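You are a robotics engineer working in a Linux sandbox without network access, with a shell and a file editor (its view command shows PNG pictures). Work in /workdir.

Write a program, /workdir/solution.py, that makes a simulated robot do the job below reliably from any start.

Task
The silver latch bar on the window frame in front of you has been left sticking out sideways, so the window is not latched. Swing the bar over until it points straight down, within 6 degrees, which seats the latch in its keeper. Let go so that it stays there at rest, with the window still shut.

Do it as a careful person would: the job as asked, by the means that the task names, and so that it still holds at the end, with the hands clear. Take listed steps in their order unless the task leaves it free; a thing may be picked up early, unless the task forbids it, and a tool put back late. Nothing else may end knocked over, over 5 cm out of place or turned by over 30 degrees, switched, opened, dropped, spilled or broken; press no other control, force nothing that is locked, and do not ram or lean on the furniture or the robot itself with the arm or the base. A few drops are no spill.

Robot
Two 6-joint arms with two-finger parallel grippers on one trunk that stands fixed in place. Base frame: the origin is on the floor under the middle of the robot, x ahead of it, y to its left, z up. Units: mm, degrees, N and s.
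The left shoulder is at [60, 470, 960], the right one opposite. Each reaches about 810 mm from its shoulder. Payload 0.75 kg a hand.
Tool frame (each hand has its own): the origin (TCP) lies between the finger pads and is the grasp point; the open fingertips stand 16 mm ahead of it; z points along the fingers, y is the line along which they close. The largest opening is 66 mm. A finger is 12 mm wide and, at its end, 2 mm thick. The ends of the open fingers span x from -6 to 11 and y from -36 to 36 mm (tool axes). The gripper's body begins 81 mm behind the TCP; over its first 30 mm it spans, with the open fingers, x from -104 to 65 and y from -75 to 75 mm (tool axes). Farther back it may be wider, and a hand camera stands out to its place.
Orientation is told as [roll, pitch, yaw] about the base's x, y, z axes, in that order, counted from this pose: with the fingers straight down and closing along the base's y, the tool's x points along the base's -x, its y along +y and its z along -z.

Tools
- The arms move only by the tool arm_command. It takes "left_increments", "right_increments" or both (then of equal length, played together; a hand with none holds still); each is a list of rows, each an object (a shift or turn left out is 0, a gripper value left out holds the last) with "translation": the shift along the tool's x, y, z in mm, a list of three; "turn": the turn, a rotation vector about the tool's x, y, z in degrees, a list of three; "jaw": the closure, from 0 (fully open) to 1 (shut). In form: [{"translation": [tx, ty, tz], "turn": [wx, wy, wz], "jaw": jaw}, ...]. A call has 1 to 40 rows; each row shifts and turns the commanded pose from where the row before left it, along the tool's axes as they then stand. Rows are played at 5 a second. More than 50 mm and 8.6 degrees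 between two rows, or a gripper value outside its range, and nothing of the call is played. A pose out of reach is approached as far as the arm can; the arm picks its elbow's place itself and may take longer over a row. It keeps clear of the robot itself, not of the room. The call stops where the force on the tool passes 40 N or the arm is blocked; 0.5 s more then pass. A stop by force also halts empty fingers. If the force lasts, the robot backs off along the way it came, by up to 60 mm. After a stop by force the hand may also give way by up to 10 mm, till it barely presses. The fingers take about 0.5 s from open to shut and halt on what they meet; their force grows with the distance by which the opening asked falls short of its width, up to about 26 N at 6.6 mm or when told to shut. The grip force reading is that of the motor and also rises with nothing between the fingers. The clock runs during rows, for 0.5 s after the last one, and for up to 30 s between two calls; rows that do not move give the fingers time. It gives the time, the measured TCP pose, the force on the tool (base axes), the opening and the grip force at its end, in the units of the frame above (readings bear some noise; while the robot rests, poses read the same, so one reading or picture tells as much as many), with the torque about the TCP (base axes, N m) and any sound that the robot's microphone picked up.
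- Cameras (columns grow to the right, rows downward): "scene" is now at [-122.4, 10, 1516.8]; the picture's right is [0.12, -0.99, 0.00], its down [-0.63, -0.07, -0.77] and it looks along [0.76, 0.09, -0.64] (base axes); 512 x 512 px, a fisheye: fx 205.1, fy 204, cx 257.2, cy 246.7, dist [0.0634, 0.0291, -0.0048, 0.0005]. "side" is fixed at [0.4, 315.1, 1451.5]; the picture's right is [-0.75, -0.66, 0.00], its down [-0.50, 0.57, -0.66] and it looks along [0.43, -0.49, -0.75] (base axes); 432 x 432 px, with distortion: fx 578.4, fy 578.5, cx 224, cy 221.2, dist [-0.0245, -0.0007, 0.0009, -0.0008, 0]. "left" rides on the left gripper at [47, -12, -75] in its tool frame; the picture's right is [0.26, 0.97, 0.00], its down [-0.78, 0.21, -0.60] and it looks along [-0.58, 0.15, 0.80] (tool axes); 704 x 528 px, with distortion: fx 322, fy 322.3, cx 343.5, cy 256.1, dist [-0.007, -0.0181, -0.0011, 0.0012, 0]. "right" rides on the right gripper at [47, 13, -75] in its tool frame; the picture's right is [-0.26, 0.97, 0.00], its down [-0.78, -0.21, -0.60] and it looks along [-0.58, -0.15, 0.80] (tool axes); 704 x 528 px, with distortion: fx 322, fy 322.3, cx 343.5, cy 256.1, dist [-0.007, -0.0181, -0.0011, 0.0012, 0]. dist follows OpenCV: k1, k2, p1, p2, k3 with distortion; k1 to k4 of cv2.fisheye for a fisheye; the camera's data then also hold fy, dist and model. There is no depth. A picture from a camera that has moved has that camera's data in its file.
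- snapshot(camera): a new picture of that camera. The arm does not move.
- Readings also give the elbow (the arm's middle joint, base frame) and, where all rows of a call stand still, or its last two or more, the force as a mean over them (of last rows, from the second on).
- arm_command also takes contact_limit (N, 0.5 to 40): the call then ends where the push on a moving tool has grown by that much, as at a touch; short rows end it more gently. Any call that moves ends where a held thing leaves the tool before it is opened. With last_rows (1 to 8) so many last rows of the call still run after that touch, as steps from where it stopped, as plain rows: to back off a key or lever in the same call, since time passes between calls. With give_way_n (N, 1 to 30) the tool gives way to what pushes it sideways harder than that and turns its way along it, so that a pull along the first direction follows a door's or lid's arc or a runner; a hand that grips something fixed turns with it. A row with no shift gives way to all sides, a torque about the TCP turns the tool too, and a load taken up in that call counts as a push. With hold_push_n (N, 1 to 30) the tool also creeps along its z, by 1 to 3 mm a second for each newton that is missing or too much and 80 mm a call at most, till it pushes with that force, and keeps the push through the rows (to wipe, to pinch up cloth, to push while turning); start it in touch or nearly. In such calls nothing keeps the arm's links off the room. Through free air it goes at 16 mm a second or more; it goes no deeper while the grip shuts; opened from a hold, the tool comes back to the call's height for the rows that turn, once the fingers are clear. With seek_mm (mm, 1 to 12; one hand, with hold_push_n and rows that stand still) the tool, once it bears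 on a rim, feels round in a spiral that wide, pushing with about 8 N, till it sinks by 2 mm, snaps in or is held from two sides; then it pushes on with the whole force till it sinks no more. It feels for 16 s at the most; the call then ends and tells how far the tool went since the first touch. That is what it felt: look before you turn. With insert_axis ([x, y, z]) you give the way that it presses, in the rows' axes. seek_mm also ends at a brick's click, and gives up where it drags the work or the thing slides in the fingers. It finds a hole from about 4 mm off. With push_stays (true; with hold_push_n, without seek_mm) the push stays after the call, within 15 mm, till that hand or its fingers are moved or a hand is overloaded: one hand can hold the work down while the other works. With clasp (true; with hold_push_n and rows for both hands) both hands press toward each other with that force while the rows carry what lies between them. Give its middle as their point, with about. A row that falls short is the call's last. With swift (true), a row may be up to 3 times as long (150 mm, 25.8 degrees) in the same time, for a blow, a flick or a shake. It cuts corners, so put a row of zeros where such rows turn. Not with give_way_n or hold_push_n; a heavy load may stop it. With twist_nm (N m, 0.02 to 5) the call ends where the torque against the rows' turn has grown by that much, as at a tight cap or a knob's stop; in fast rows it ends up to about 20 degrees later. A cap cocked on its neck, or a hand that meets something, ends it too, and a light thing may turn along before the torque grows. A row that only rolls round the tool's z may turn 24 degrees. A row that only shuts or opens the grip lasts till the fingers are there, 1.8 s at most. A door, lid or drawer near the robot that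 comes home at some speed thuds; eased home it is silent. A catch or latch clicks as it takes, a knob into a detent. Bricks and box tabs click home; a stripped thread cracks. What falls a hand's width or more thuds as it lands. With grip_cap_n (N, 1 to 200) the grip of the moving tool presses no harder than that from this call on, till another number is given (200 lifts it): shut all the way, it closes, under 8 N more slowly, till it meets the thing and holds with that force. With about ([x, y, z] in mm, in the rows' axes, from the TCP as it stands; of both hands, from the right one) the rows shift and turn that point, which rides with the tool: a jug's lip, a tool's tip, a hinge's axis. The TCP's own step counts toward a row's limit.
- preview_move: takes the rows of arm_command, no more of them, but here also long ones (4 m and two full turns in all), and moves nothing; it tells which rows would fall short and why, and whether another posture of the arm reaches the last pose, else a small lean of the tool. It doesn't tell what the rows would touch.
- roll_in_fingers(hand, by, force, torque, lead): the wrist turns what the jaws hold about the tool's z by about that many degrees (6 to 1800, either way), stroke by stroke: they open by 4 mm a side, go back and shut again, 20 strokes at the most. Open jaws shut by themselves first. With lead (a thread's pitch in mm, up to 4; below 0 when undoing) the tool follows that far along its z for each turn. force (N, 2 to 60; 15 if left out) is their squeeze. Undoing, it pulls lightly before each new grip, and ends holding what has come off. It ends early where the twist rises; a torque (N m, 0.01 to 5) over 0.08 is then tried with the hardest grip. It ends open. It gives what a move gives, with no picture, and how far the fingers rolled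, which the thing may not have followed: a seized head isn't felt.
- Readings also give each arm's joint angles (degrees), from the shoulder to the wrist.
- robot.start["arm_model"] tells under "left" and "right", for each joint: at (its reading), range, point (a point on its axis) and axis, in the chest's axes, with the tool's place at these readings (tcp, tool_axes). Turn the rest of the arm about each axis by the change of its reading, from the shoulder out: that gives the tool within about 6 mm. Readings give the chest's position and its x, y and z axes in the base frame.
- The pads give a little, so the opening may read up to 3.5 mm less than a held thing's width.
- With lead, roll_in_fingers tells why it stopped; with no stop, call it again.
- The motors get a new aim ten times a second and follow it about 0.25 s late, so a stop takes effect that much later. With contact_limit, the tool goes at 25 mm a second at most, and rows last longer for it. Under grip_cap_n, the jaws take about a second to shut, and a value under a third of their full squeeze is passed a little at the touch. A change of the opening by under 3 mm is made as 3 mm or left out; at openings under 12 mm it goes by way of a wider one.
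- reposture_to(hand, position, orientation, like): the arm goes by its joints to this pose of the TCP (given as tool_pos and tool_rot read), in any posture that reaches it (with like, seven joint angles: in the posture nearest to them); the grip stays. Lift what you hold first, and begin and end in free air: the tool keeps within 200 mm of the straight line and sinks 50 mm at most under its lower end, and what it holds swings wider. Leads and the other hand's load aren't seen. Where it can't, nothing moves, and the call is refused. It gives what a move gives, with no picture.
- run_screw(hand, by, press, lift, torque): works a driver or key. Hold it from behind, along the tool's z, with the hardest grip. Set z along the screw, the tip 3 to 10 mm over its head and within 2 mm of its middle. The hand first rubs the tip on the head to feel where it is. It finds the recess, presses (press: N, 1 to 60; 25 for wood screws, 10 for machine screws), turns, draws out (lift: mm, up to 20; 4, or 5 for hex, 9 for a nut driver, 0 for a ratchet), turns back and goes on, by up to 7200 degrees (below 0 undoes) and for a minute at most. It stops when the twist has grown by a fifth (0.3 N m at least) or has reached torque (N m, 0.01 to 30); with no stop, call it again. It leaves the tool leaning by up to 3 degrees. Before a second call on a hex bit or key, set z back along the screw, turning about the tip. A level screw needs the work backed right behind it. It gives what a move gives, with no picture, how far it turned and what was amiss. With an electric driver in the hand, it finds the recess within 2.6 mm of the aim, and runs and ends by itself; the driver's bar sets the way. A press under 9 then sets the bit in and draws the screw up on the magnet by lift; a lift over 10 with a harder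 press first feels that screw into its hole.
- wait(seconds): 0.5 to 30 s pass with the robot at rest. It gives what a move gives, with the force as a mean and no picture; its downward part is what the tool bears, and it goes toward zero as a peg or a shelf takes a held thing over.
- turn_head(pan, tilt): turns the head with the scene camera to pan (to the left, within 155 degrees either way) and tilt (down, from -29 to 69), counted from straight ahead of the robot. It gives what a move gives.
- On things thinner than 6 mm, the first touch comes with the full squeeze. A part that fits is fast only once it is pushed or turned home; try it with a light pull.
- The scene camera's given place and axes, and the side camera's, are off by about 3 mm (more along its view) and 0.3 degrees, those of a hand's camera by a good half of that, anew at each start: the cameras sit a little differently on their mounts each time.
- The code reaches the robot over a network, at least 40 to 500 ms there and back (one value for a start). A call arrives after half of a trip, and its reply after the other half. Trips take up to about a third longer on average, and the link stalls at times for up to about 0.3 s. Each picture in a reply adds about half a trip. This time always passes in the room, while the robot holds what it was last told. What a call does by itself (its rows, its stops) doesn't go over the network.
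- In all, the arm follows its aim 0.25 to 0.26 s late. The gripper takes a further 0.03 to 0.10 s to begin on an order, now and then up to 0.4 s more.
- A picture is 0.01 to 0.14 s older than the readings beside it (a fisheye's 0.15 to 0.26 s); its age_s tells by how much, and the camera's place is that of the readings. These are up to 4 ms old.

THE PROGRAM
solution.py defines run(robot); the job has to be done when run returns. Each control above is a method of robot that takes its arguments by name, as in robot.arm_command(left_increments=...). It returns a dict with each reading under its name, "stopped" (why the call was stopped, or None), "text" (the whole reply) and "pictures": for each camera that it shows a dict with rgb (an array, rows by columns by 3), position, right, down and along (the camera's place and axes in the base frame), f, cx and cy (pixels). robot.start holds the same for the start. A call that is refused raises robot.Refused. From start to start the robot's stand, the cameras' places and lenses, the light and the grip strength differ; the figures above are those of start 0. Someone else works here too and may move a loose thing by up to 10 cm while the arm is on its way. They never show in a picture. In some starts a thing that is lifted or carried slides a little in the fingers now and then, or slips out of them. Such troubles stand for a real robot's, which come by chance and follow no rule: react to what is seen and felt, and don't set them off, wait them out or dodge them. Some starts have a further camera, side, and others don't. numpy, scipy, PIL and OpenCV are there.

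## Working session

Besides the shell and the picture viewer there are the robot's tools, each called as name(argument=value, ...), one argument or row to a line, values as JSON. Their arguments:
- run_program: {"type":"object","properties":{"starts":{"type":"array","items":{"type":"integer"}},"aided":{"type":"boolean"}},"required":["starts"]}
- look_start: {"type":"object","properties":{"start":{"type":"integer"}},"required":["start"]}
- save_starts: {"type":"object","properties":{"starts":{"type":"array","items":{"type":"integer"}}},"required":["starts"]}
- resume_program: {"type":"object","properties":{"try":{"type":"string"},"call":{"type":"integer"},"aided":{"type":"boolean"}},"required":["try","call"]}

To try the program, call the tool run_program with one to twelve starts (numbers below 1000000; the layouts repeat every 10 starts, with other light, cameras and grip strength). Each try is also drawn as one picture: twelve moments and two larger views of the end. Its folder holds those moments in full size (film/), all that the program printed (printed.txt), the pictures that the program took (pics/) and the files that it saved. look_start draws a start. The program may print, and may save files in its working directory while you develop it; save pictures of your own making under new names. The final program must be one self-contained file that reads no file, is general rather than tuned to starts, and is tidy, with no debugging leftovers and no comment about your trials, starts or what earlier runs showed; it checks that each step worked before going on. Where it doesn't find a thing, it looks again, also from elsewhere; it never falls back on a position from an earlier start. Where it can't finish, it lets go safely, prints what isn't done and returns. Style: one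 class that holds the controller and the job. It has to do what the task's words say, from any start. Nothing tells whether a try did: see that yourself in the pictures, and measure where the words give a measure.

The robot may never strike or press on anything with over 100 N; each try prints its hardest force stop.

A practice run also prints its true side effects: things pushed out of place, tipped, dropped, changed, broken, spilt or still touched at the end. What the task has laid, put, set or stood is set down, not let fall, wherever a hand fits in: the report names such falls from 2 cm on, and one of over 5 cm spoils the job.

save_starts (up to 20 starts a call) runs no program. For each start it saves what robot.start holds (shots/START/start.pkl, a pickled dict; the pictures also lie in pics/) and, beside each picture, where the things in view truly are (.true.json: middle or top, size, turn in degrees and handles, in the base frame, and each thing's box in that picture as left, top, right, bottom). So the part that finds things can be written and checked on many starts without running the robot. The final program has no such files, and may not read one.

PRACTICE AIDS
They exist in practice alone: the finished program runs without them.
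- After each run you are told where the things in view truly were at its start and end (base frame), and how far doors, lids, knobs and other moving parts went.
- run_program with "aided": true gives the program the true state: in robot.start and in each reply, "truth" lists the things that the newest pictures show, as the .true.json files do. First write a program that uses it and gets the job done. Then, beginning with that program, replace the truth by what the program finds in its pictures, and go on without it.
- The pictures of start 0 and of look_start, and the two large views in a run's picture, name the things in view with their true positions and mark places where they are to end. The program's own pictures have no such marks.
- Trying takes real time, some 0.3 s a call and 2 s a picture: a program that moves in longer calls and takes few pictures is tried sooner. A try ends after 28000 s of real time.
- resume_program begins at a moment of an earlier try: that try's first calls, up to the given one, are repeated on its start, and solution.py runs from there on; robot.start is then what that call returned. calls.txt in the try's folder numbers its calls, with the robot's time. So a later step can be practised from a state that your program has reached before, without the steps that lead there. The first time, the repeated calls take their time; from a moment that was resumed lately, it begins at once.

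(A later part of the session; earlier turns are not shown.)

View /workdir/runs/022_start455026/film.png

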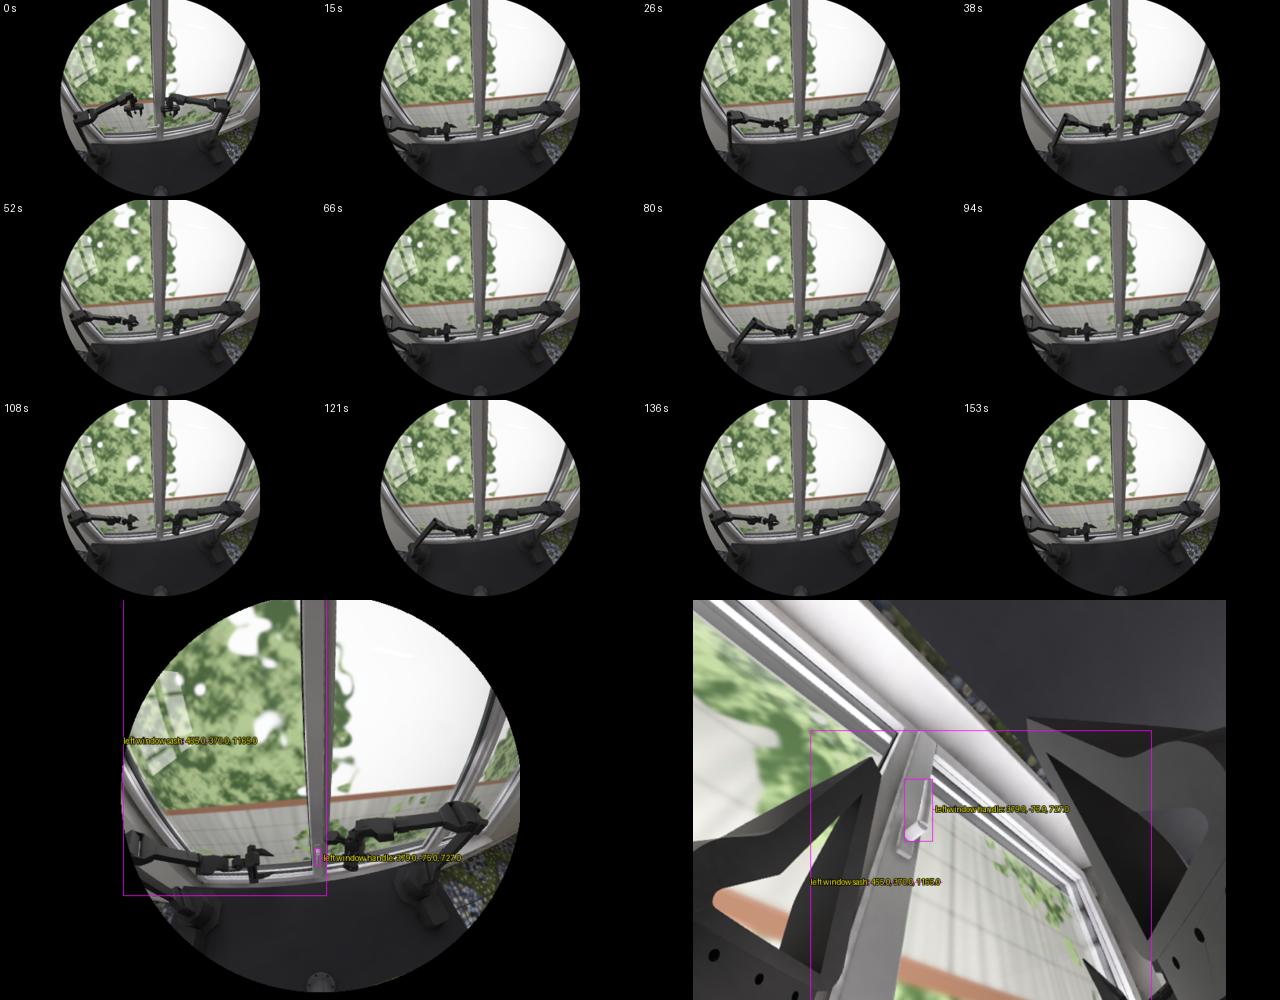

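```bash
cd /workdir/dev && cat mk.sh && ls && cat summ.py && cat hook.py 2>/dev/null; grep -n "self.note" job.py core.py
```

```text
cd /workdir/dev; cat core.py job.py hook.py > ../solution.py; echo "SNAP=${1:-0}" >> ../solution.py
ajar.py
base.py
both.py
bundle.pkl
cam.py
collect.py
core.py
core_v1.py
core_v2.py
final.sh
final_v1.py
hook.py
job.py
job_v1.py
job_v2.py
job_v3.py
k2.py
k3.py
kin.py
lefts.png
m1.py
m2.py
m3.py
m4.py
m5.py
m6.py
m7.py
m8.py
mk.sh
mkref.py
off.py
probe.py
rect.png
ref.pkl
retry.py
s13.png
scenes.png
sheet.png
sheet.py
sides.png
summ.py
t1.py
t10.py
t11.py
t12.py
t13.py
t14.py
t15.py
t2.py
t3.py
t4.py
t5.py
t6.py
t7.py
t8.py
t9.py
vis0.py
vis1.py
z.png
z2.png
import sys,glob,re
for d in sorted(glob.glob('/workdir/runs/%s_*'%sys.argv[1]),key=lambda d:int(d.split('start')[1])):
    L=open(d+'/notes.txt').read().split('\n');P=[l for l in L if ' push ' in l]
    def f(l):
        t=l.split();F=eval(re.search(r'F (\[.*?\])',l)[1]);T=eval(re.search(r'T (\[.*?\])',l)[1]);fo=re.search(r' f (\S+)',l)
        return '%s%s r%.0f x%s%+.1f f%s Fx%.0f F%s g%s'%(t[3],'/%.0f@%d'%T[0] if T else '',float(t[4]),round(float(t[6])-float(P[0].split()[6])),float(t[5]),fo and fo[1],F[0],t[t.index('gap')-1],t[t.index('gap')+1])
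    print(d.split('_')[-1],'found',[re.findall(r'(?:found|90.0) (0\.\d+)',l) for l in L if ' found ' in l],'sight',[l.split()[3] for l in L if ' sight ' in l],'near',sum(' near ' in l for l in L),'push',len(P),'stops',sum('passed its' in l for l in L),'meas',[(l.split()[2],l.split()[-1]) for l in L if ' measure ' in l])
    if len(P)>9: print('    ',' | '.join(f(P[k]) for k in ((1,3,5,-3,-2,-1) if len(sys.argv)<3 else range(len(P)))))


import pickle
L=[]
class Spy:
    def __init__(s,r): s.r=r;s.start=r.start;s.Refused=r.Refused;s.log=[];s.truth=r.start.get('truth');s.n=0
    def __getattr__(s,k):
        f=getattr(s.r,k)
        def g(**kw):
            r=f(**kw);s.n+=1
            if r.get('truth'): s.truth=r['truth']
            s.log.append(('%d_%s'%(s.n,kw.get('camera',k)),r,None))
            ex=[l for l in r['text'].split('\n') if not l.startswith(('clock','left_','right_','chest','head p','left joints','right joints','stops so','taken'))]
            if ex: print('  !!',s.n,str(ex)[:150]);L.append('  !! %d %s'%(s.n,ex))
            return r
        return g
def run(robot):
    L.clear()
    spy=Spy(robot)
    class D(WindowLatcher):
        def note(s,tag,*a):
            h=s.hand;r=s.reading
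            tr=[(t['now'],t['pivot'][0]) for t in r.get('truth') or [] if 'handle' in t['name']]
            if tag=='force': L[-1]+=' f %.1f'%a[0];return
            L.append(' '.join(map(str,[spy.n,tag,*[np.round(x,2 if np.ndim(x)==0 and abs(x)<1 else 1) if not isinstance(x,str) else x for x in a],*(['| F',r[h+'_ft_force'],'%.0f'%np.linalg.norm(r[h+'_ft_force']),'gap',r[h+'_finger_gap'],'q',np.round(r[h+'_joint angles']).astype(int)[[1,4,5]],'T',tr] if tag in('push','near','free') else [])])))
            if SNAP and tag=='push' and spy.n%4==0: spy.snapshot(camera=h)
    try: D(spy).run()
    finally: pickle.dump(spy.log,open('log.pkl','wb'));open('notes.txt','w').write('\n'.join(L)+'\n')
job.py:186:        self.note("look", hand, np.degrees(error) if error is not None else "none", np.degrees(turn_vector(turn)))
job.py:202:                    self.note("found", *fits[0], *fits[1])
job.py:219:            self.note("sight", standoff, score, place)
job.py:226:                self.note("tips", self.tip_shift)
job.py:237:            self.note("measure", score, place - self.watched_pivot, angle)
job.py:255:        self.note("sash", score, ajar)
job.py:277:            self.note("near", standoff, miss)
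job.py:299:        self.note("push", near, to_go, np.hypot(side, up), aside, self.pivot[0])
job.py:317:            self.note("force", force)
job.py:340:            self.note("free", force, self.pose(hand)[0] - gripped)
job.py:345:            self.note("free", force, self.pose(hand)[0] - gripped)
```

```bash
cd /workdir && cp solution.py dev/final_v1.py && dev/mk.sh 1 && tail -3 solution.py
```

```text
    try: D(spy).run()
    finally: pickle.dump(spy.log,open('log.pkl','wb'));open('notes.txt','w').write('\n'.join(L)+'\n')
SNAP=1
```

run_program(
  starts=[455026],
  aided=true,
)

```text
start 455026: the program ran to its end; ended at 78 s after 50 calls; force stops 1, the hardest at 40 N; side effects: none; picture: runs/023_start455026/film.png
truly, at the start (base frame, mm): left window handle middle [379.0, -33.0, 768.0], turned to 90.0 degrees (shut 0.0, open 90.0); left window sash middle [455.0, 370.0, 1165.0], turned to -0.0 degrees (shut 0.0, open 80.0)
truly, at the end (base frame, mm): left window handle middle [379.0, -75.0, 727.0], turned to -0.0 degrees (shut 0.0, open 90.0); left window sash middle [455.0, 370.0, 1165.0], turned to 0.0 degrees (shut 0.0, open 80.0)
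truly, parts that move: left window handle turns from 0 (shut) to 90 (open) degrees: 90 at the start, -0 to 90 on the way, -0 at the end; left window sash turns from 0 (shut) to 80 (open) degrees: -0 at the start, -0 to -0 on the way, 0 at the end
  !! 39 ['stopped in row 3 (left hand): the force on the tool passed its limit at 40 N (the readings are from after the stop); the commanded pose is now the m
Latched: the bar stands 0.0 degrees from straight down.
```

```bash
cd /workdir && cp dev/final_v1.py solution.py && cut -c1-220 runs/023_start455026/notes.txt; ls runs/022_start455026/pics runs/023_start455026/pics | tr '\n' ' '
```

```text
2 look left [-1.2  2.3  3.8] [-1.2  2.3  3.8]
4 look right [ 1.1 -1.1 -0.5] [ 1.1 -1.1 -0.5]
4 found 0.62 [408.2 -80.7 764.9] 90.0 0.79 [419.7 -75.1 765.1] 90.0
7 look left [-2.   2.9  4. ] [-2.   2.9  4.1]
7 sight 140 0.76 [410.9 -85.3 766.8]
9 look left [-2.   2.8  4.1] [-2.   2.8  4.1]
9 sight 105 0.83 [410.7 -86.9 766.2]
11 look left [-2.   2.7  4.2] [-2.   2.8  4.1]
11 sight 75 0.78 [409.7 -86.3 766.2]
11 tips [-2.5 -1.7  2. ]
13 near 38 [-1.3  0.7  0.4] | F [-7.1, 10.5, 6.0] 14 gap 8.3 q [ 29 -80 -15] T [(90.0, 413.0)]
14 near 22 [ 1.5 -1.  -1.8] | F [-7.2, 8.2, 8.0] 14 gap 8.3 q [ 32 -73 -15] T [(90.0, 413.0)]
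15 near 13 [ 2.4 -1.5  2.5] | F [-2.7, 3.4, 6.4] 8 gap 8.3 q [ 33 -68 -15] T [(90.0, 413.0)]
16 near 11 [ 3.3 -2.1  2.2] | F [2.1, -2.3, 3.6] 5 gap 8.3 q [ 33 -65 -15] T [(90.0, 413.0)]
17 near 9 [-0.   0.4 -0.7] | F [1.6, -1.9, 4.1] 5 gap 8.3 q [ 33 -61 -16] T [(90.0, 413.0)]
18 push 87.0 90.2 104.7 -2.7 409.7 | F [-3.1, 2.7, 13.4] 14 gap 8.6 q [ 35 -54 -18] T [(89.8, 413.0)] f 0.0
19 push 81.2 84.6 103.7 -1.8 408.9 | F [-15.0, 14.2, 17.6] 27 gap 9.6 q [ 37 -49 -19] T [(84.3, 413.0)] f 1.7
20 push 75.6 78.1 103.7 -1.4 408.4 | F [-10.6, 8.8, 18.9] 23 gap 9.6 q [ 39 -45 -21] T [(77.9, 413.0)] f 3.6
22 push 69.1 71.1 103.2 -1.3 407.9 | F [-10.7, 10.6, 18.9] 24 gap 9.9 q [ 41 -43 -23] T [(70.9, 413.0)] f 5.2
23 push 62.1 63.5 102.9 -0.81 407.5 | F [-10.2, 11.4, 20.0] 25 gap 9.9 q [ 44 -39 -25] T [(63.2, 413.0)] f 6.8
24 push 54.5 56.0 102.8 -0.77 407.3 | F [-10.2, 12.6, 19.5] 25 gap 9.9 q [ 47 -38 -27] T [(55.6, 413.0)] f 8.2
26 push 47.0 48.2 102.8 -0.83 407.1 | F [-8.6, 14.8, 18.8] 25 gap 9.9 q [ 50 -36 -28] T [(47.8, 413.0)] f 10.1
27 push 39.2 40.1 102.5 -1.1 406.8 | F [-8.4, 17.3, 18.6] 27 gap 9.9 q [ 53 -34 -30] T [(39.5, 413.0)] f 12.0
28 push 31.1 31.7 102.5 -0.85 406.5 | F [-7.2, 22.5, 18.6] 30 gap 9.9 q [ 56 -34 -31] T [(30.9, 413.0)] f 13.7
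30 push 22.7 22.4 102.3 -1.1 406.2 | F [-6.6, 24.0, 17.0] 30 gap 9.9 q [ 58 -34 -32] T [(21.5, 413.0)] f 14.9
31 push 14.9 15.3 101.8 -0.84 405.9 | F [-9.5, 27.2, 16.1] 33 gap 9.9 q [ 60 -33 -32] T [(14.3, 413.0)] f 14.4
32 push 10.2 10.5 101.5 -0.71 405.6 | F [-8.1, 28.8, 16.0] 34 gap 9.9 q [ 62 -32 -32] T [(9.6, 413.0)] f 14.9
34 push 7.0 7.2 101.1 -0.71 405.4 | F [-8.7, 30.7, 13.9] 35 gap 9.9 q [ 62 -31 -32] T [(6.1, 413.0)] f 15.2
35 push 4.8 4.3 101.2 -0.57 405.2 | F [-9.4, 31.6, 12.6] 35 gap 9.9 q [ 63 -31 -32] T [(3.2, 413.0)] f 15.3
36 push 2.8 2.8 100.7 -0.41 405.0 | F [-7.9, 26.6, 12.2] 30 gap 9.9 q [ 63 -32 -32] T [(1.8, 413.0)] f 14.9
38 push 1.3 1.3 100.8 -0.47 404.9 | F [-10.3, 32.2, 11.7] 36 gap 10.2 q [ 64 -32 -32] T [(0.2, 413.0)] f 14.9
  !! 39 ['stopped in row 3 (left hand): the force on the tool passed its limit at 40 N (the readings are from after the stop); the commanded pose is now the measured one']
39 push -0.22 1.7 102.6 -0.68 404.8 | F [-2.2, 6.4, 2.1] 7 gap 5.8 q [ 64 -32 -32] T [(-0.0, 413.0)] f 14.9
46 look right none [ 1.2 -1.  -0.5]
46 measure 0.66 [-11.1  -1.6  14.2] 0.18
48 look right none [ 1.2 -1.  -0.5]
48 measure 0.66 [-15.2  -0.1   9.4] -0.15
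50 look right none [ 1.1 -1.1 -0.5]
50 sash 0.68 -2.4
runs/022_start455026/pics: 000_left.json 000_left.png 000_right.json 000_right.png 000_scene.json 000_scene.png 000_side.json 000_side.png 002_left.json 002_left.png 005_right.json 005_right.png 009_left.json 009_left.png 011_left.json 011_left.png 014_left.json 014_left.png 043_right.json 043_right.png 045_right.json 045_right.png 068_right.json 068_right.png 071_right.json 071_right.png 098_right.json 098_right.png 101_right.json 101_right.png 103_right.json 103_right.png 105_right.json 105_right.png  runs/023_start455026/pics: 000_left.json 000_left.png 000_right.json 000_right.png 000_scene.json 000_scene.png 000_side.json 000_side.png 002_left.json 002_left.png 005_right.json 005_right.png 009_left.json 009_left.png 011_left.json 011_left.png 014_left.json 014_left.png 026_left.json 026_left.png 031_left.json 031_left.png 036_left.json 036_left.png 041_left.json 041_left.png 046_left.json 046_left.png 057_right.json 057_right.png 060_right.json 060_right.png 062_right.json 062_right.png 
```

```bash
cd /workdir && cat > solution.py <<'E'
import numpy as np
def run(robot):
    s=robot.start
    print({k:s[k] for k in ('clock','left_tool_pos','left_tool_rot','left_ft_force','left_finger_gap','left_joint angles','stopped') if k in s})
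    print(s.get('text','')[-400:])
    r=robot.snapshot(camera='left')
    print([(t['name'],t.get('now')) for t in r.get('truth') or []])
    robot.snapshot(camera='right')
E
```

```text
(no output)
```

resume_program(
  try="022_start455026",
  call=25,
  aided=true,
)

```text
start 455026: the program ran to its end; ended at 43 s after 2 calls; force stops 0; side effects: wide window handle1 is still touched; picture: runs/024_start455026/film.png
truly, at the start (base frame, mm): left window handle middle [379.0, -33.0, 768.0], turned to 90.0 degrees (shut 0.0, open 90.0); left window sash middle [455.0, 370.0, 1165.0], turned to -0.0 degrees (shut 0.0, open 80.0)
truly, at the end (base frame, mm): left window handle middle [379.0, -65.0, 728.0], turned to 13.3 degrees (shut 0.0, open 90.0)
truly, parts that move: left window handle turns from 0 (shut) to 90 (open) degrees: 90 at the start, 13.3 to 90 on the way, 13.3 at the end; left window sash turns from 0 (shut) to 80 (open) degrees: -0 at the start, -0 to -0 on the way, 0 at the end
{'clock': 42.3, 'left_tool_pos': [361.0, -36.8, 682.9], 'left_tool_rot': [13.2, -54.5, -90.6], 'left_ft_force': [-13.9, 24.8, 20.2], 'left_finger_gap': 9.0, 'left_joint angles': [53.6, 59.8, 0.0, 91.6, -36.1, -30.0, 10.7], 'stopped': None}
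, -1.6]
right_wrist_torque: [-0.06, -0.01, -0.04]
right_finger_gap: 65.9
right_gripper_force: 0.0
right_joint angles: [65.2, -5.6, 0.0, 116.5, -0.3, 69.5, 5.5]
right_elbow: [73.1, -443.2, 1263.8]
left joints allow a turn about the tool's z of: [180.0, -160.0]
chest position: [0.1, 0.2, 960.2]
chest axes: [[1.0, 0.0, 0.0003], [0.0, 1.0, -0.0003], [-0.0003, 0.0003, 1.0]]
head pan, tilt: [-9.2, 35.3]
[('left window handle', 13.4)]
```

resume_program(
  try="022_start455026",
  call=26,
  aided=true,
)

```text
start 455026: the program ran to its end; ended at 45 s after 2 calls; force stops 0; side effects: wide window handle1 is still touched; picture: runs/025_start455026/film.png
truly, at the start (base frame, mm): left window handle middle [379.0, -33.0, 768.0], turned to 90.0 degrees (shut 0.0, open 90.0); left window sash middle [455.0, 370.0, 1165.0], turned to -0.0 degrees (shut 0.0, open 80.0)
truly, at the end (base frame, mm): left window handle middle [377.0, -68.0, 727.0], turned to 9.5 degrees (shut 0.0, open 90.0)
truly, parts that move: left window handle turns from 0 (shut) to 90 (open) degrees: 90 at the start, 9.5 to 90 on the way, 9.5 at the end; left window sash turns from 0 (shut) to 80 (open) degrees: -0 at the start, -0 to -0 on the way, -0 at the end
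{'clock': 43.7, 'left_tool_pos': [366.8, -43.5, 677.0], 'left_tool_rot': [10.6, -55.7, -86.5], 'left_ft_force': [-8.4, 20.6, 14.9], 'left_finger_gap': 8.0, 'left_joint angles': [53.7, 61.8, 0.0, 88.9, -34.7, -30.0, 12.3], 'stopped': None}
[2.1, 3.5, -1.6]
right_wrist_torque: [-0.04, 0.0, -0.04]
right_finger_gap: 65.9
right_gripper_force: 0.0
right_joint angles: [65.2, -5.7, 0.0, 116.5, -0.3, 69.5, 5.5]
right_elbow: [72.1, -443.2, 1263.8]
left joints allow a turn about the tool's z of: [180.0, -160.0]
chest position: [0.3, 0.1, 960.2]
chest axes: [[1.0, 0.0, 0.0], [0.0, 1.0, -0.0001], [0.0, 0.0001, 1.0]]
head pan, tilt: [-9.2, 35.3]
[('left window handle', 9.6)]
```

resume_program(
  try="022_start455026",
  call=27,
  aided=true,
)

```text
start 455026: the program ran to its end; ended at 46 s after 2 calls; force stops 0; side effects: wide window handle1 is still touched; picture: runs/026_start455026/film.png
truly, at the start (base frame, mm): left window handle middle [379.0, -33.0, 768.0], turned to 90.0 degrees (shut 0.0, open 90.0); left window sash middle [455.0, 370.0, 1165.0], turned to -0.0 degrees (shut 0.0, open 80.0)
truly, at the end (base frame, mm): left window handle middle [377.0, -68.0, 727.0], turned to 9.5 degrees (shut 0.0, open 90.0)
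truly, parts that move: left window handle turns from 0 (shut) to 90 (open) degrees: 90 at the start, 9.5 to 90 on the way, 9.5 at the end; left window sash turns from 0 (shut) to 80 (open) degrees: -0 at the start, -0 to -0 on the way, -0 at the end
{'clock': 45.5, 'left_tool_pos': [370.0, -49.5, 677.8], 'left_tool_rot': [9.8, -56.5, -85.6], 'left_ft_force': [-8.2, 21.6, 15.1], 'left_finger_gap': 8.0, 'left_joint angles': [53.7, 62.5, 0.0, 87.2, -35.6, -29.9, 14.0], 'stopped': None}
.9, 3.5, -1.5]
right_wrist_torque: [-0.05, -0.01, -0.04]
right_finger_gap: 65.9
right_gripper_force: 0.0
right_joint angles: [65.2, -5.7, 0.0, 116.6, -0.3, 69.5, 5.4]
right_elbow: [72.1, -443.2, 1263.8]
left joints allow a turn about the tool's z of: [190.0, -160.0]
chest position: [0.3, 0.2, 960.2]
chest axes: [[1.0, 0.0, 0.0], [0.0, 1.0, -0.0002], [0.0, 0.0002, 1.0]]
head pan, tilt: [-9.2, 35.3]
[('left window handle', 9.5)]
```

```bash
cd /workdir && cp solution.py dev/peek.py && cp dev/final_v1.py solution.py && ls runs/02[456]_*/pics && python3 - <<'E'
import cv2,glob,numpy as np
ims=[]
for r in ('024','025','026'):
    f=sorted(glob.glob(f'/workdir/runs/{r}_start455026/pics/*left.png'))[-1]
    g=sorted(glob.glob(f'/workdir/runs/{r}_start455026/pics/*right.png'))[-1]
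    a=cv2.imread(f);b=cv2.imread(g)
    ims.append(np.vstack([cv2.resize(a[100:400,200:520],None,fx=1.6,fy=1.6),cv2.resize(b[60:360,260:580],None,fx=1.6,fy=1.6)]))
cv2.imwrite('/workdir/dev/slip1.png',np.hstack(ims))
E
```

```text
runs/024_start455026/pics:
033_left.json
033_left.png
035_right.json
035_right.png

runs/025_start455026/pics:
035_left.json
035_left.png
036_right.json
036_right.png

runs/026_start455026/pics:
036_left.json
036_left.png
038_right.json
038_right.png
```

View /workdir/dev/slip1.png

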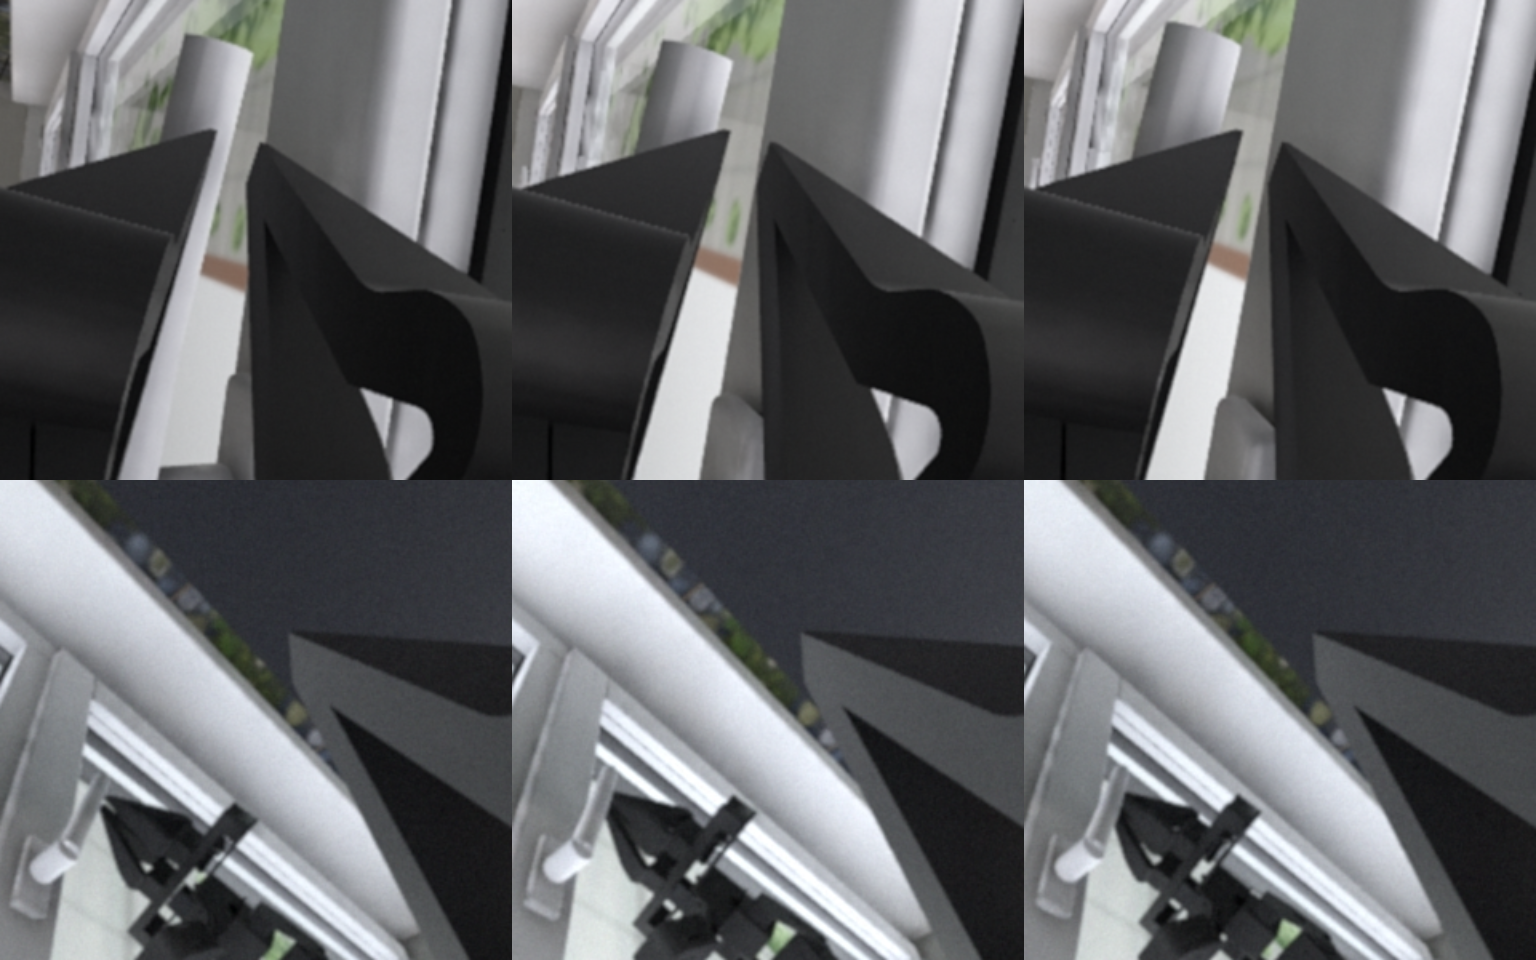

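```bash
cd /workdir && cp dev/peek.py solution.py; for r in 015 016 017 018 019; do ls -d runs/${r}_* 2>/dev/null | wc -l; done; python3 - <<'E'
import glob,re,numpy as np
for d in sorted(glob.glob('/workdir/runs/0*_start*')):
    try: L=open(d+'/notes.txt').read().split('\n')
    except: continue
    P=[l.split() for l in L if ' push ' in l]
    t=[l for l in L if ' tips ' in l]; lk=[l for l in L if ' look left' in l]
    if len(P)>10 and d[14:17]>='013':
        try: print(d[14:],'aside',[p[5] for p in P[:4]],'dx@4 %.1f dx@10 %.1f'%(float(P[4][6])-float(P[0][6]),float(P[10][6])-float(P[0][6])),t[0].split('tips')[1],lk[-1].split(']')[-2],'gap',P[8][P[8].index('gap')+1])
        except Exception as e: print(d,e)
E
```

```text
1
1
1
4
12
013_start1 aside ['-0.34', '-0.32', '0.3', '-0.01'] dx@4 -0.1 dx@10 0.8  [-4.   2.2  1. ]  [-3.2  0.8 -1.6 gap 9.0
013_start10 aside ['0.72', '0.41', '0.55', '0.16'] dx@4 0.5 dx@10 1.1  [ 1.  -4.4  1. ]  [ 2.2 -1.5 -2.2 gap 9.8
013_start11 aside ['0.46', '-0.0', '-0.02', '-0.08'] dx@4 0.1 dx@10 0.6  [ 0.  -2.4  0. ]  [-3.2  0.8 -1.4 gap 7.9
013_start12 aside ['-1.9', '-1.4', '-0.87', '-0.84'] dx@4 -1.5 dx@10 -2.4  [-0.5 -1.1 -1. ]  [-1.9  0.6  2.1 gap 8.0
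013_start3 aside ['-0.41', '-0.2', '0.02', '0.16'] dx@4 -0.2 dx@10 0.1  [-2.5  0.6  1. ]  [-1.   0.3 -1.1 gap 9.2
013_start5 aside ['1.5', '2.1', '1.5', '1.6'] dx@4 2.0 dx@10 4.5  [-0.5  0.9  0. ]  [-1.9  1.2 -0.7 gap 9.7
013_start6 aside ['-1.5', '-1.4', '-1.2', '-1.0'] dx@4 -1.6 dx@10 -3.4  [ 1.  -3.7 -1. ]  [-2.   2.8  4.3 gap 8.1
013_start8 aside ['0.65', '0.56', '0.26', '0.01'] dx@4 0.5 dx@10 0.5  [ 1.5 -2.1 -2. ]  [ 0.4 -2.4 -4.1 gap 9.9
014_start11 aside ['-0.16', '-0.37', '-0.17', '-0.15'] dx@4 -0.3 dx@10 -0.3  [ 0.  -2.7  0. ]  [-3.3  0.8 -1.4 gap 7.9
014_start3 aside ['-2.2', '-1.3', '-2.8', '-4.3'] dx@4 -3.2 dx@10 -2.8  [-2.5  0.6  0. ]  [-0.9  0.4 -1.1 gap 10.7
014_start5 aside ['-0.53', '-1.1', '-1.1', '-2.2'] dx@4 -1.5 dx@10 -0.1  [-0.5  0.9  0. ]  [-1.9  1.2 -0.6 gap 11.3
014_start8 aside ['-1.0', '0.54', '-0.14', '-1.1'] dx@4 -0.5 dx@10 -2.2  [ 1.5 -2.1 -2. ]  [ 0.4 -2.4 -4.1 gap 10.2
018_start12 aside ['-1.6', '-1.1', '-1.0', '-0.4'] dx@4 -1.2 dx@10 -1.8  [-0.5 -1.1 -1. ]  [-2.   0.6  2.  gap 10.0
018_start3 aside ['-1.6', '-1.3', '-2.6', '-3.3'] dx@4 -2.6 dx@10 1.6  [-2.5  0.6  1. ]  [-1.   0.3 -1.1 gap 8.9
018_start5 aside ['0.62', '1.8', '1.4', '-0.48'] dx@4 1.0 dx@10 4.0  [-1.   0.9  0. ]  [-1.9  1.2 -0.6 gap 10.1
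018_start8 aside ['-0.87', '0.63', '0.43', '-1.1'] dx@4 -0.2 dx@10 0.0  [ 1.5 -2.1 -2. ]  [ 0.3 -2.4 -4.1 gap 9.9
019_start20 aside ['1.8', '1.7', '1.1', '0.49'] dx@4 1.5 dx@10 1.8  [ 3.  -0.7 -2. ]  [ 2.1 -1.6 -2.3 gap 8.8
019_start21 aside ['0.18', '0.89', '0.98', '0.61'] dx@4 0.8 dx@10 1.4  [-1.5 -0.1  1. ]  [-3.2  0.7 -1.7 gap 9.5
019_start22 aside ['-0.04', '0.19', '0.33', '0.06'] dx@4 0.1 dx@10 0.0  [-0.5 -1.1  0. ]  [-1.7  0.5  2.  gap 9.0
019_start23 aside ['-0.49', '1.3', '0.79', '0.69'] dx@4 0.7 dx@10 0.0  [-2.   1.2  1. ]  [-0.6  0.5 -0.9 gap 8.7
019_start24 aside ['-0.08', '-0.03', '-0.19', '-0.08'] dx@4 -0.2 dx@10 -0.8  [ 1.   1.9 -1. ]  [-0.9  0.2  0.2 gap 9.9
019_start25 aside ['1.8', '1.7', '1.7', '1.4'] dx@4 2.0 dx@10 4.1  [-1.   0.6 -3. ]  [-1.9  1.3 -0.7 gap 9.3
019_start26 aside ['-2.0', '-1.2', '-1.3', '-1.0'] dx@4 -1.7 dx@10 -3.2  [-2.5 -1.1  0. ]  [-1.9  2.5  4.  gap 9.6
019_start27 aside ['0.34', '0.23', '0.41', '0.36'] dx@4 0.4 dx@10 0.7  [-1.5  0.6 -2. ]  [ 2.1 -0.2  0.4 gap 8.8
019_start28 aside ['-0.1', '0.03', '0.05', '0.0'] dx@4 0.0 dx@10 0.0  [-1.5 -1.7 -2. ]  [ 0.1 -2.6 -4.3 gap 9.9
019_start29 aside ['0.29', '0.59', '0.53', '0.34'] dx@4 0.5 dx@10 1.1  [-1.5 -3.7 -1. ]  [ 1.7 -0.4 -1.3 gap 8.6
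019_start31 aside ['-1.4', '0.44', '0.14', '0.15'] dx@4 -0.2 dx@10 0.2  [ 0.  -0.7 -2. ]  [-3.1  0.6 -1.7 gap 9.4
019_start32 aside ['-1.4', '-0.95', '-0.86', '-0.27'] dx@4 -1.0 dx@10 -1.5  [-0.5 -0.4 -2. ]  [-2.1  0.5  1.9 gap 8.7
020_start11 aside ['-2.1', '-3.0', '-4.8', '-4.8'] dx@4 -4.5 dx@10 3.3  [ 0.  -2.7  0. ]  [-3.3  0.8 -1.4 gap 8.2
020_start21 aside ['-2.1', '-3.6', '-5.4', '-5.0'] dx@4 -4.8 dx@10 1.2  [-1.5 -0.1  1. ]  [-3.2  0.6 -1.6 gap 7.1
020_start3 aside ['-3.6', '-2.7', '-4.5', '-4.5'] dx@4 -4.6 dx@10 -0.4  [-2.5  0.6  0. ]  [-1.   0.3 -1.1 gap 6.7
020_start5 aside ['-3.4', '-3.2', '-2.2', '-2.8'] dx@4 -3.5 dx@10 -1.6  [-0.5  0.9  0. ]  [-1.9  1.2 -0.6 gap 7.6
020_start8 aside ['-3.2', '-3.2', '-4.2', '-4.2'] dx@4 -4.4 dx@10 0.1  [ 1.5 -2.1 -2. ]  [ 0.4 -2.4 -4.1 gap 7.5
023_start455026 aside ['-2.7', '-1.8', '-1.4', '-1.3'] dx@4 -2.2 dx@10 -3.8  [-2.5 -1.7  2. ]  [-2.   2.8  4.1 gap 9.9
```

resume_program(
  try="022_start455026",
  call=15,
  aided=true,
)

```text
start 455026: the program ran to its end; ended at 28 s after 2 calls; force stops 0; side effects: none; picture: runs/027_start455026/film.png
truly, at the start (base frame, mm): left window handle middle [379.0, -33.0, 768.0], turned to 90.0 degrees (shut 0.0, open 90.0); left window sash middle [455.0, 370.0, 1165.0], turned to -0.0 degrees (shut 0.0, open 80.0)
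truly, at the end (base frame, mm): left window handle middle [379.0, -33.0, 768.0], turned to 90.0 degrees (shut 0.0, open 90.0)
truly, parts that move: left window handle turns from 0 (shut) to 90 (open) degrees: 90 at the start, 90 to 90 on the way, 90 at the end; left window sash turns from 0 (shut) to 80 (open) degrees: -0 at the start, -0 to -0 on the way, 0 at the end
{'clock': 27.3, 'left_tool_pos': [360.2, 32.7, 802.0], 'left_tool_rot': [29.0, -36.1, -113.5], 'left_ft_force': [-6.6, 7.3, 7.6], 'left_finger_gap': 8.3, 'left_joint angles': [50.4, 32.6, 0.0, 109.6, -68.8, -14.9, 20.1], 'stopped': None}
rce: [3.1, 5.7, -1.7]
right_wrist_torque: [-0.13, 0.01, -0.03]
right_finger_gap: 65.9
right_gripper_force: 0.0
right_joint angles: [65.1, -5.4, 0.0, 116.5, -0.3, 69.6, 5.5]
right_elbow: [73.1, -442.2, 1263.8]
left joints allow a turn about the tool's z of: [190.0, -150.0]
chest position: [0.3, -0.0, 960.2]
chest axes: [[1.0, 0.0, 0.0], [0.0, 1.0, 0.0], [0.0, 0.0, 1.0]]
head pan, tilt: [-9.2, 35.3]
[('left window handle', 90.0)]
```

resume_program(
  try="022_start455026",
  call=17,
  aided=true,
)

```text
start 455026: the program ran to its end; ended at 31 s after 2 calls; force stops 0; side effects: wide window handle1 is still touched; picture: runs/028_start455026/film.png
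truly, at the start (base frame, mm): left window handle middle [379.0, -33.0, 768.0], turned to 90.0 degrees (shut 0.0, open 90.0); left window sash middle [455.0, 370.0, 1165.0], turned to -0.0 degrees (shut 0.0, open 80.0)
truly, at the end (base frame, mm): left window handle middle [379.0, -33.0, 763.0], turned to 83.3 degrees (shut 0.0, open 90.0)
truly, parts that move: left window handle turns from 0 (shut) to 90 (open) degrees: 90 at the start, 83.3 to 90 on the way, 83.3 at the end; left window sash turns from 0 (shut) to 80 (open) degrees: -0 at the start, -0 to -0 on the way, -0 at the end
{'clock': 30.3, 'left_tool_pos': [363.0, 26.9, 780.6], 'left_tool_rot': [28.2, -38.9, -110.8], 'left_ft_force': [-14.6, 14.0, 20.0], 'left_finger_gap': 9.3, 'left_joint angles': [50.4, 36.8, 0.0, 108.5, -55.2, -17.6, 9.4], 'stopped': None}
2, -1.8]
right_wrist_torque: [-0.11, 0.0, -0.03]
right_finger_gap: 65.9
right_gripper_force: 0.0
right_joint angles: [65.1, -5.5, 0.0, 116.5, -0.3, 69.6, 5.5]
right_elbow: [73.1, -442.2, 1263.8]
left joints allow a turn about the tool's z of: [180.0, -170.0]
chest position: [-0.1, 0.1, 960.2]
chest axes: [[1.0, 0.0, 0.0004], [0.0, 1.0, -0.0001], [-0.0004, 0.0001, 1.0]]
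head pan, tilt: [-9.2, 35.3]
[('left window handle', 83.5)]
```

resume_program(
  try="022_start455026",
  call=43,
  aided=true,
)

```text
start 455026: the program ran to its end; ended at 78 s after 2 calls; force stops 0; side effects: none; picture: runs/029_start455026/film.png
truly, at the start (base frame, mm): left window handle middle [379.0, -33.0, 768.0], turned to 90.0 degrees (shut 0.0, open 90.0); left window sash middle [455.0, 370.0, 1165.0], turned to -0.0 degrees (shut 0.0, open 80.0)
truly, at the end (base frame, mm): left window handle middle [377.0, -68.0, 727.0], turned to 9.5 degrees (shut 0.0, open 90.0)
truly, parts that move: left window handle turns from 0 (shut) to 90 (open) degrees: 90 at the start, 9.5 to 90 on the way, 9.5 at the end; left window sash turns from 0 (shut) to 80 (open) degrees: -0 at the start, -0 to 0.1 on the way, 0.1 at the end
{'clock': 77.2, 'left_tool_pos': [358.1, -34.5, 673.3], 'left_tool_rot': [9.6, -55.7, -85.8], 'left_ft_force': [-4.4, 9.3, 8.6], 'left_finger_gap': 8.0, 'left_joint angles': [53.7, 61.3, 0.0, 91.8, -33.3, -32.0, 10.9], 'stopped': None}
rce: [3.3, 7.9, -1.4]
right_wrist_torque: [-0.19, 0.04, -0.04]
right_finger_gap: 65.9
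right_gripper_force: 0.0
right_joint angles: [65.3, -5.5, 0.0, 116.7, -0.4, 69.6, 5.5]
right_elbow: [73.1, -442.2, 1263.8]
left joints allow a turn about the tool's z of: [180.0, -160.0]
chest position: [0.3, -0.0, 960.2]
chest axes: [[1.0, 0.0, 0.0], [0.0, 1.0, 0.0], [0.0, 0.0, 1.0]]
head pan, tilt: [-9.2, 35.3]
[('left window handle', 9.5)]
```

resume_program(
  try="022_start455026",
  call=45,
  aided=true,
)

```text
start 455026: the program ran to its end; ended at 83 s after 2 calls; force stops 0; side effects: wide window handle1 is still touched; picture: runs/030_start455026/film.png
truly, at the start (base frame, mm): left window handle middle [379.0, -33.0, 768.0], turned to 90.0 degrees (shut 0.0, open 90.0); left window sash middle [455.0, 370.0, 1165.0], turned to -0.0 degrees (shut 0.0, open 80.0)
truly, at the end (base frame, mm): left window handle middle [379.0, -70.0, 727.0], turned to 6.6 degrees (shut 0.0, open 90.0)
truly, parts that move: left window handle turns from 0 (shut) to 90 (open) degrees: 90 at the start, 6.6 to 90 on the way, 6.6 at the end; left window sash turns from 0 (shut) to 80 (open) degrees: -0 at the start, -0 to -0 on the way, -0 at the end
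{'clock': 82.0, 'left_tool_pos': [363.8, -45.6, 664.2], 'left_tool_rot': [8.4, -55.9, -83.8], 'left_ft_force': [-11.1, 25.6, 15.9], 'left_finger_gap': 7.7, 'left_joint angles': [54.2, 63.9, 0.0, 87.5, -33.4, -30.4, 12.8], 'stopped': None}
6, -1.7]
right_wrist_torque: [-0.15, 0.03, -0.04]
right_finger_gap: 65.9
right_gripper_force: 0.0
right_joint angles: [65.3, -5.6, 0.0, 116.7, -0.4, 69.6, 5.5]
right_elbow: [73.1, -443.2, 1263.8]
left joints allow a turn about the tool's z of: [180.0, -160.0]
chest position: [0.2, 0.2, 960.2]
chest axes: [[1.0, 0.0, 0.0001], [0.0, 1.0, -0.0003], [-0.0001, 0.0003, 1.0]]
head pan, tilt: [-9.2, 35.3]
[('left window handle', 6.7)]
```

```bash
cd /workdir && cp dev/final_v1.py solution.py && python3 - <<'E'
import cv2,glob,numpy as np
ims=[]
fs=[sorted(glob.glob(f'/workdir/runs/{r}_start455026/pics/*left.png'))[-1] for r in ('027','028','029','030')]
fs+=['/workdir/runs/023_start455026/pics/%s_left.png'%n for n in ('026','031','041','046')]
for f in fs:
    a=cv2.imread(f)
    ims.append(cv2.resize(a[60:360,220:480],None,fx=1.5,fy=1.5))
cv2.imwrite('/workdir/dev/slip2.png',np.vstack([np.hstack(ims[:4]),np.hstack(ims[4:])]))
E
```

```text
(no output)
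```

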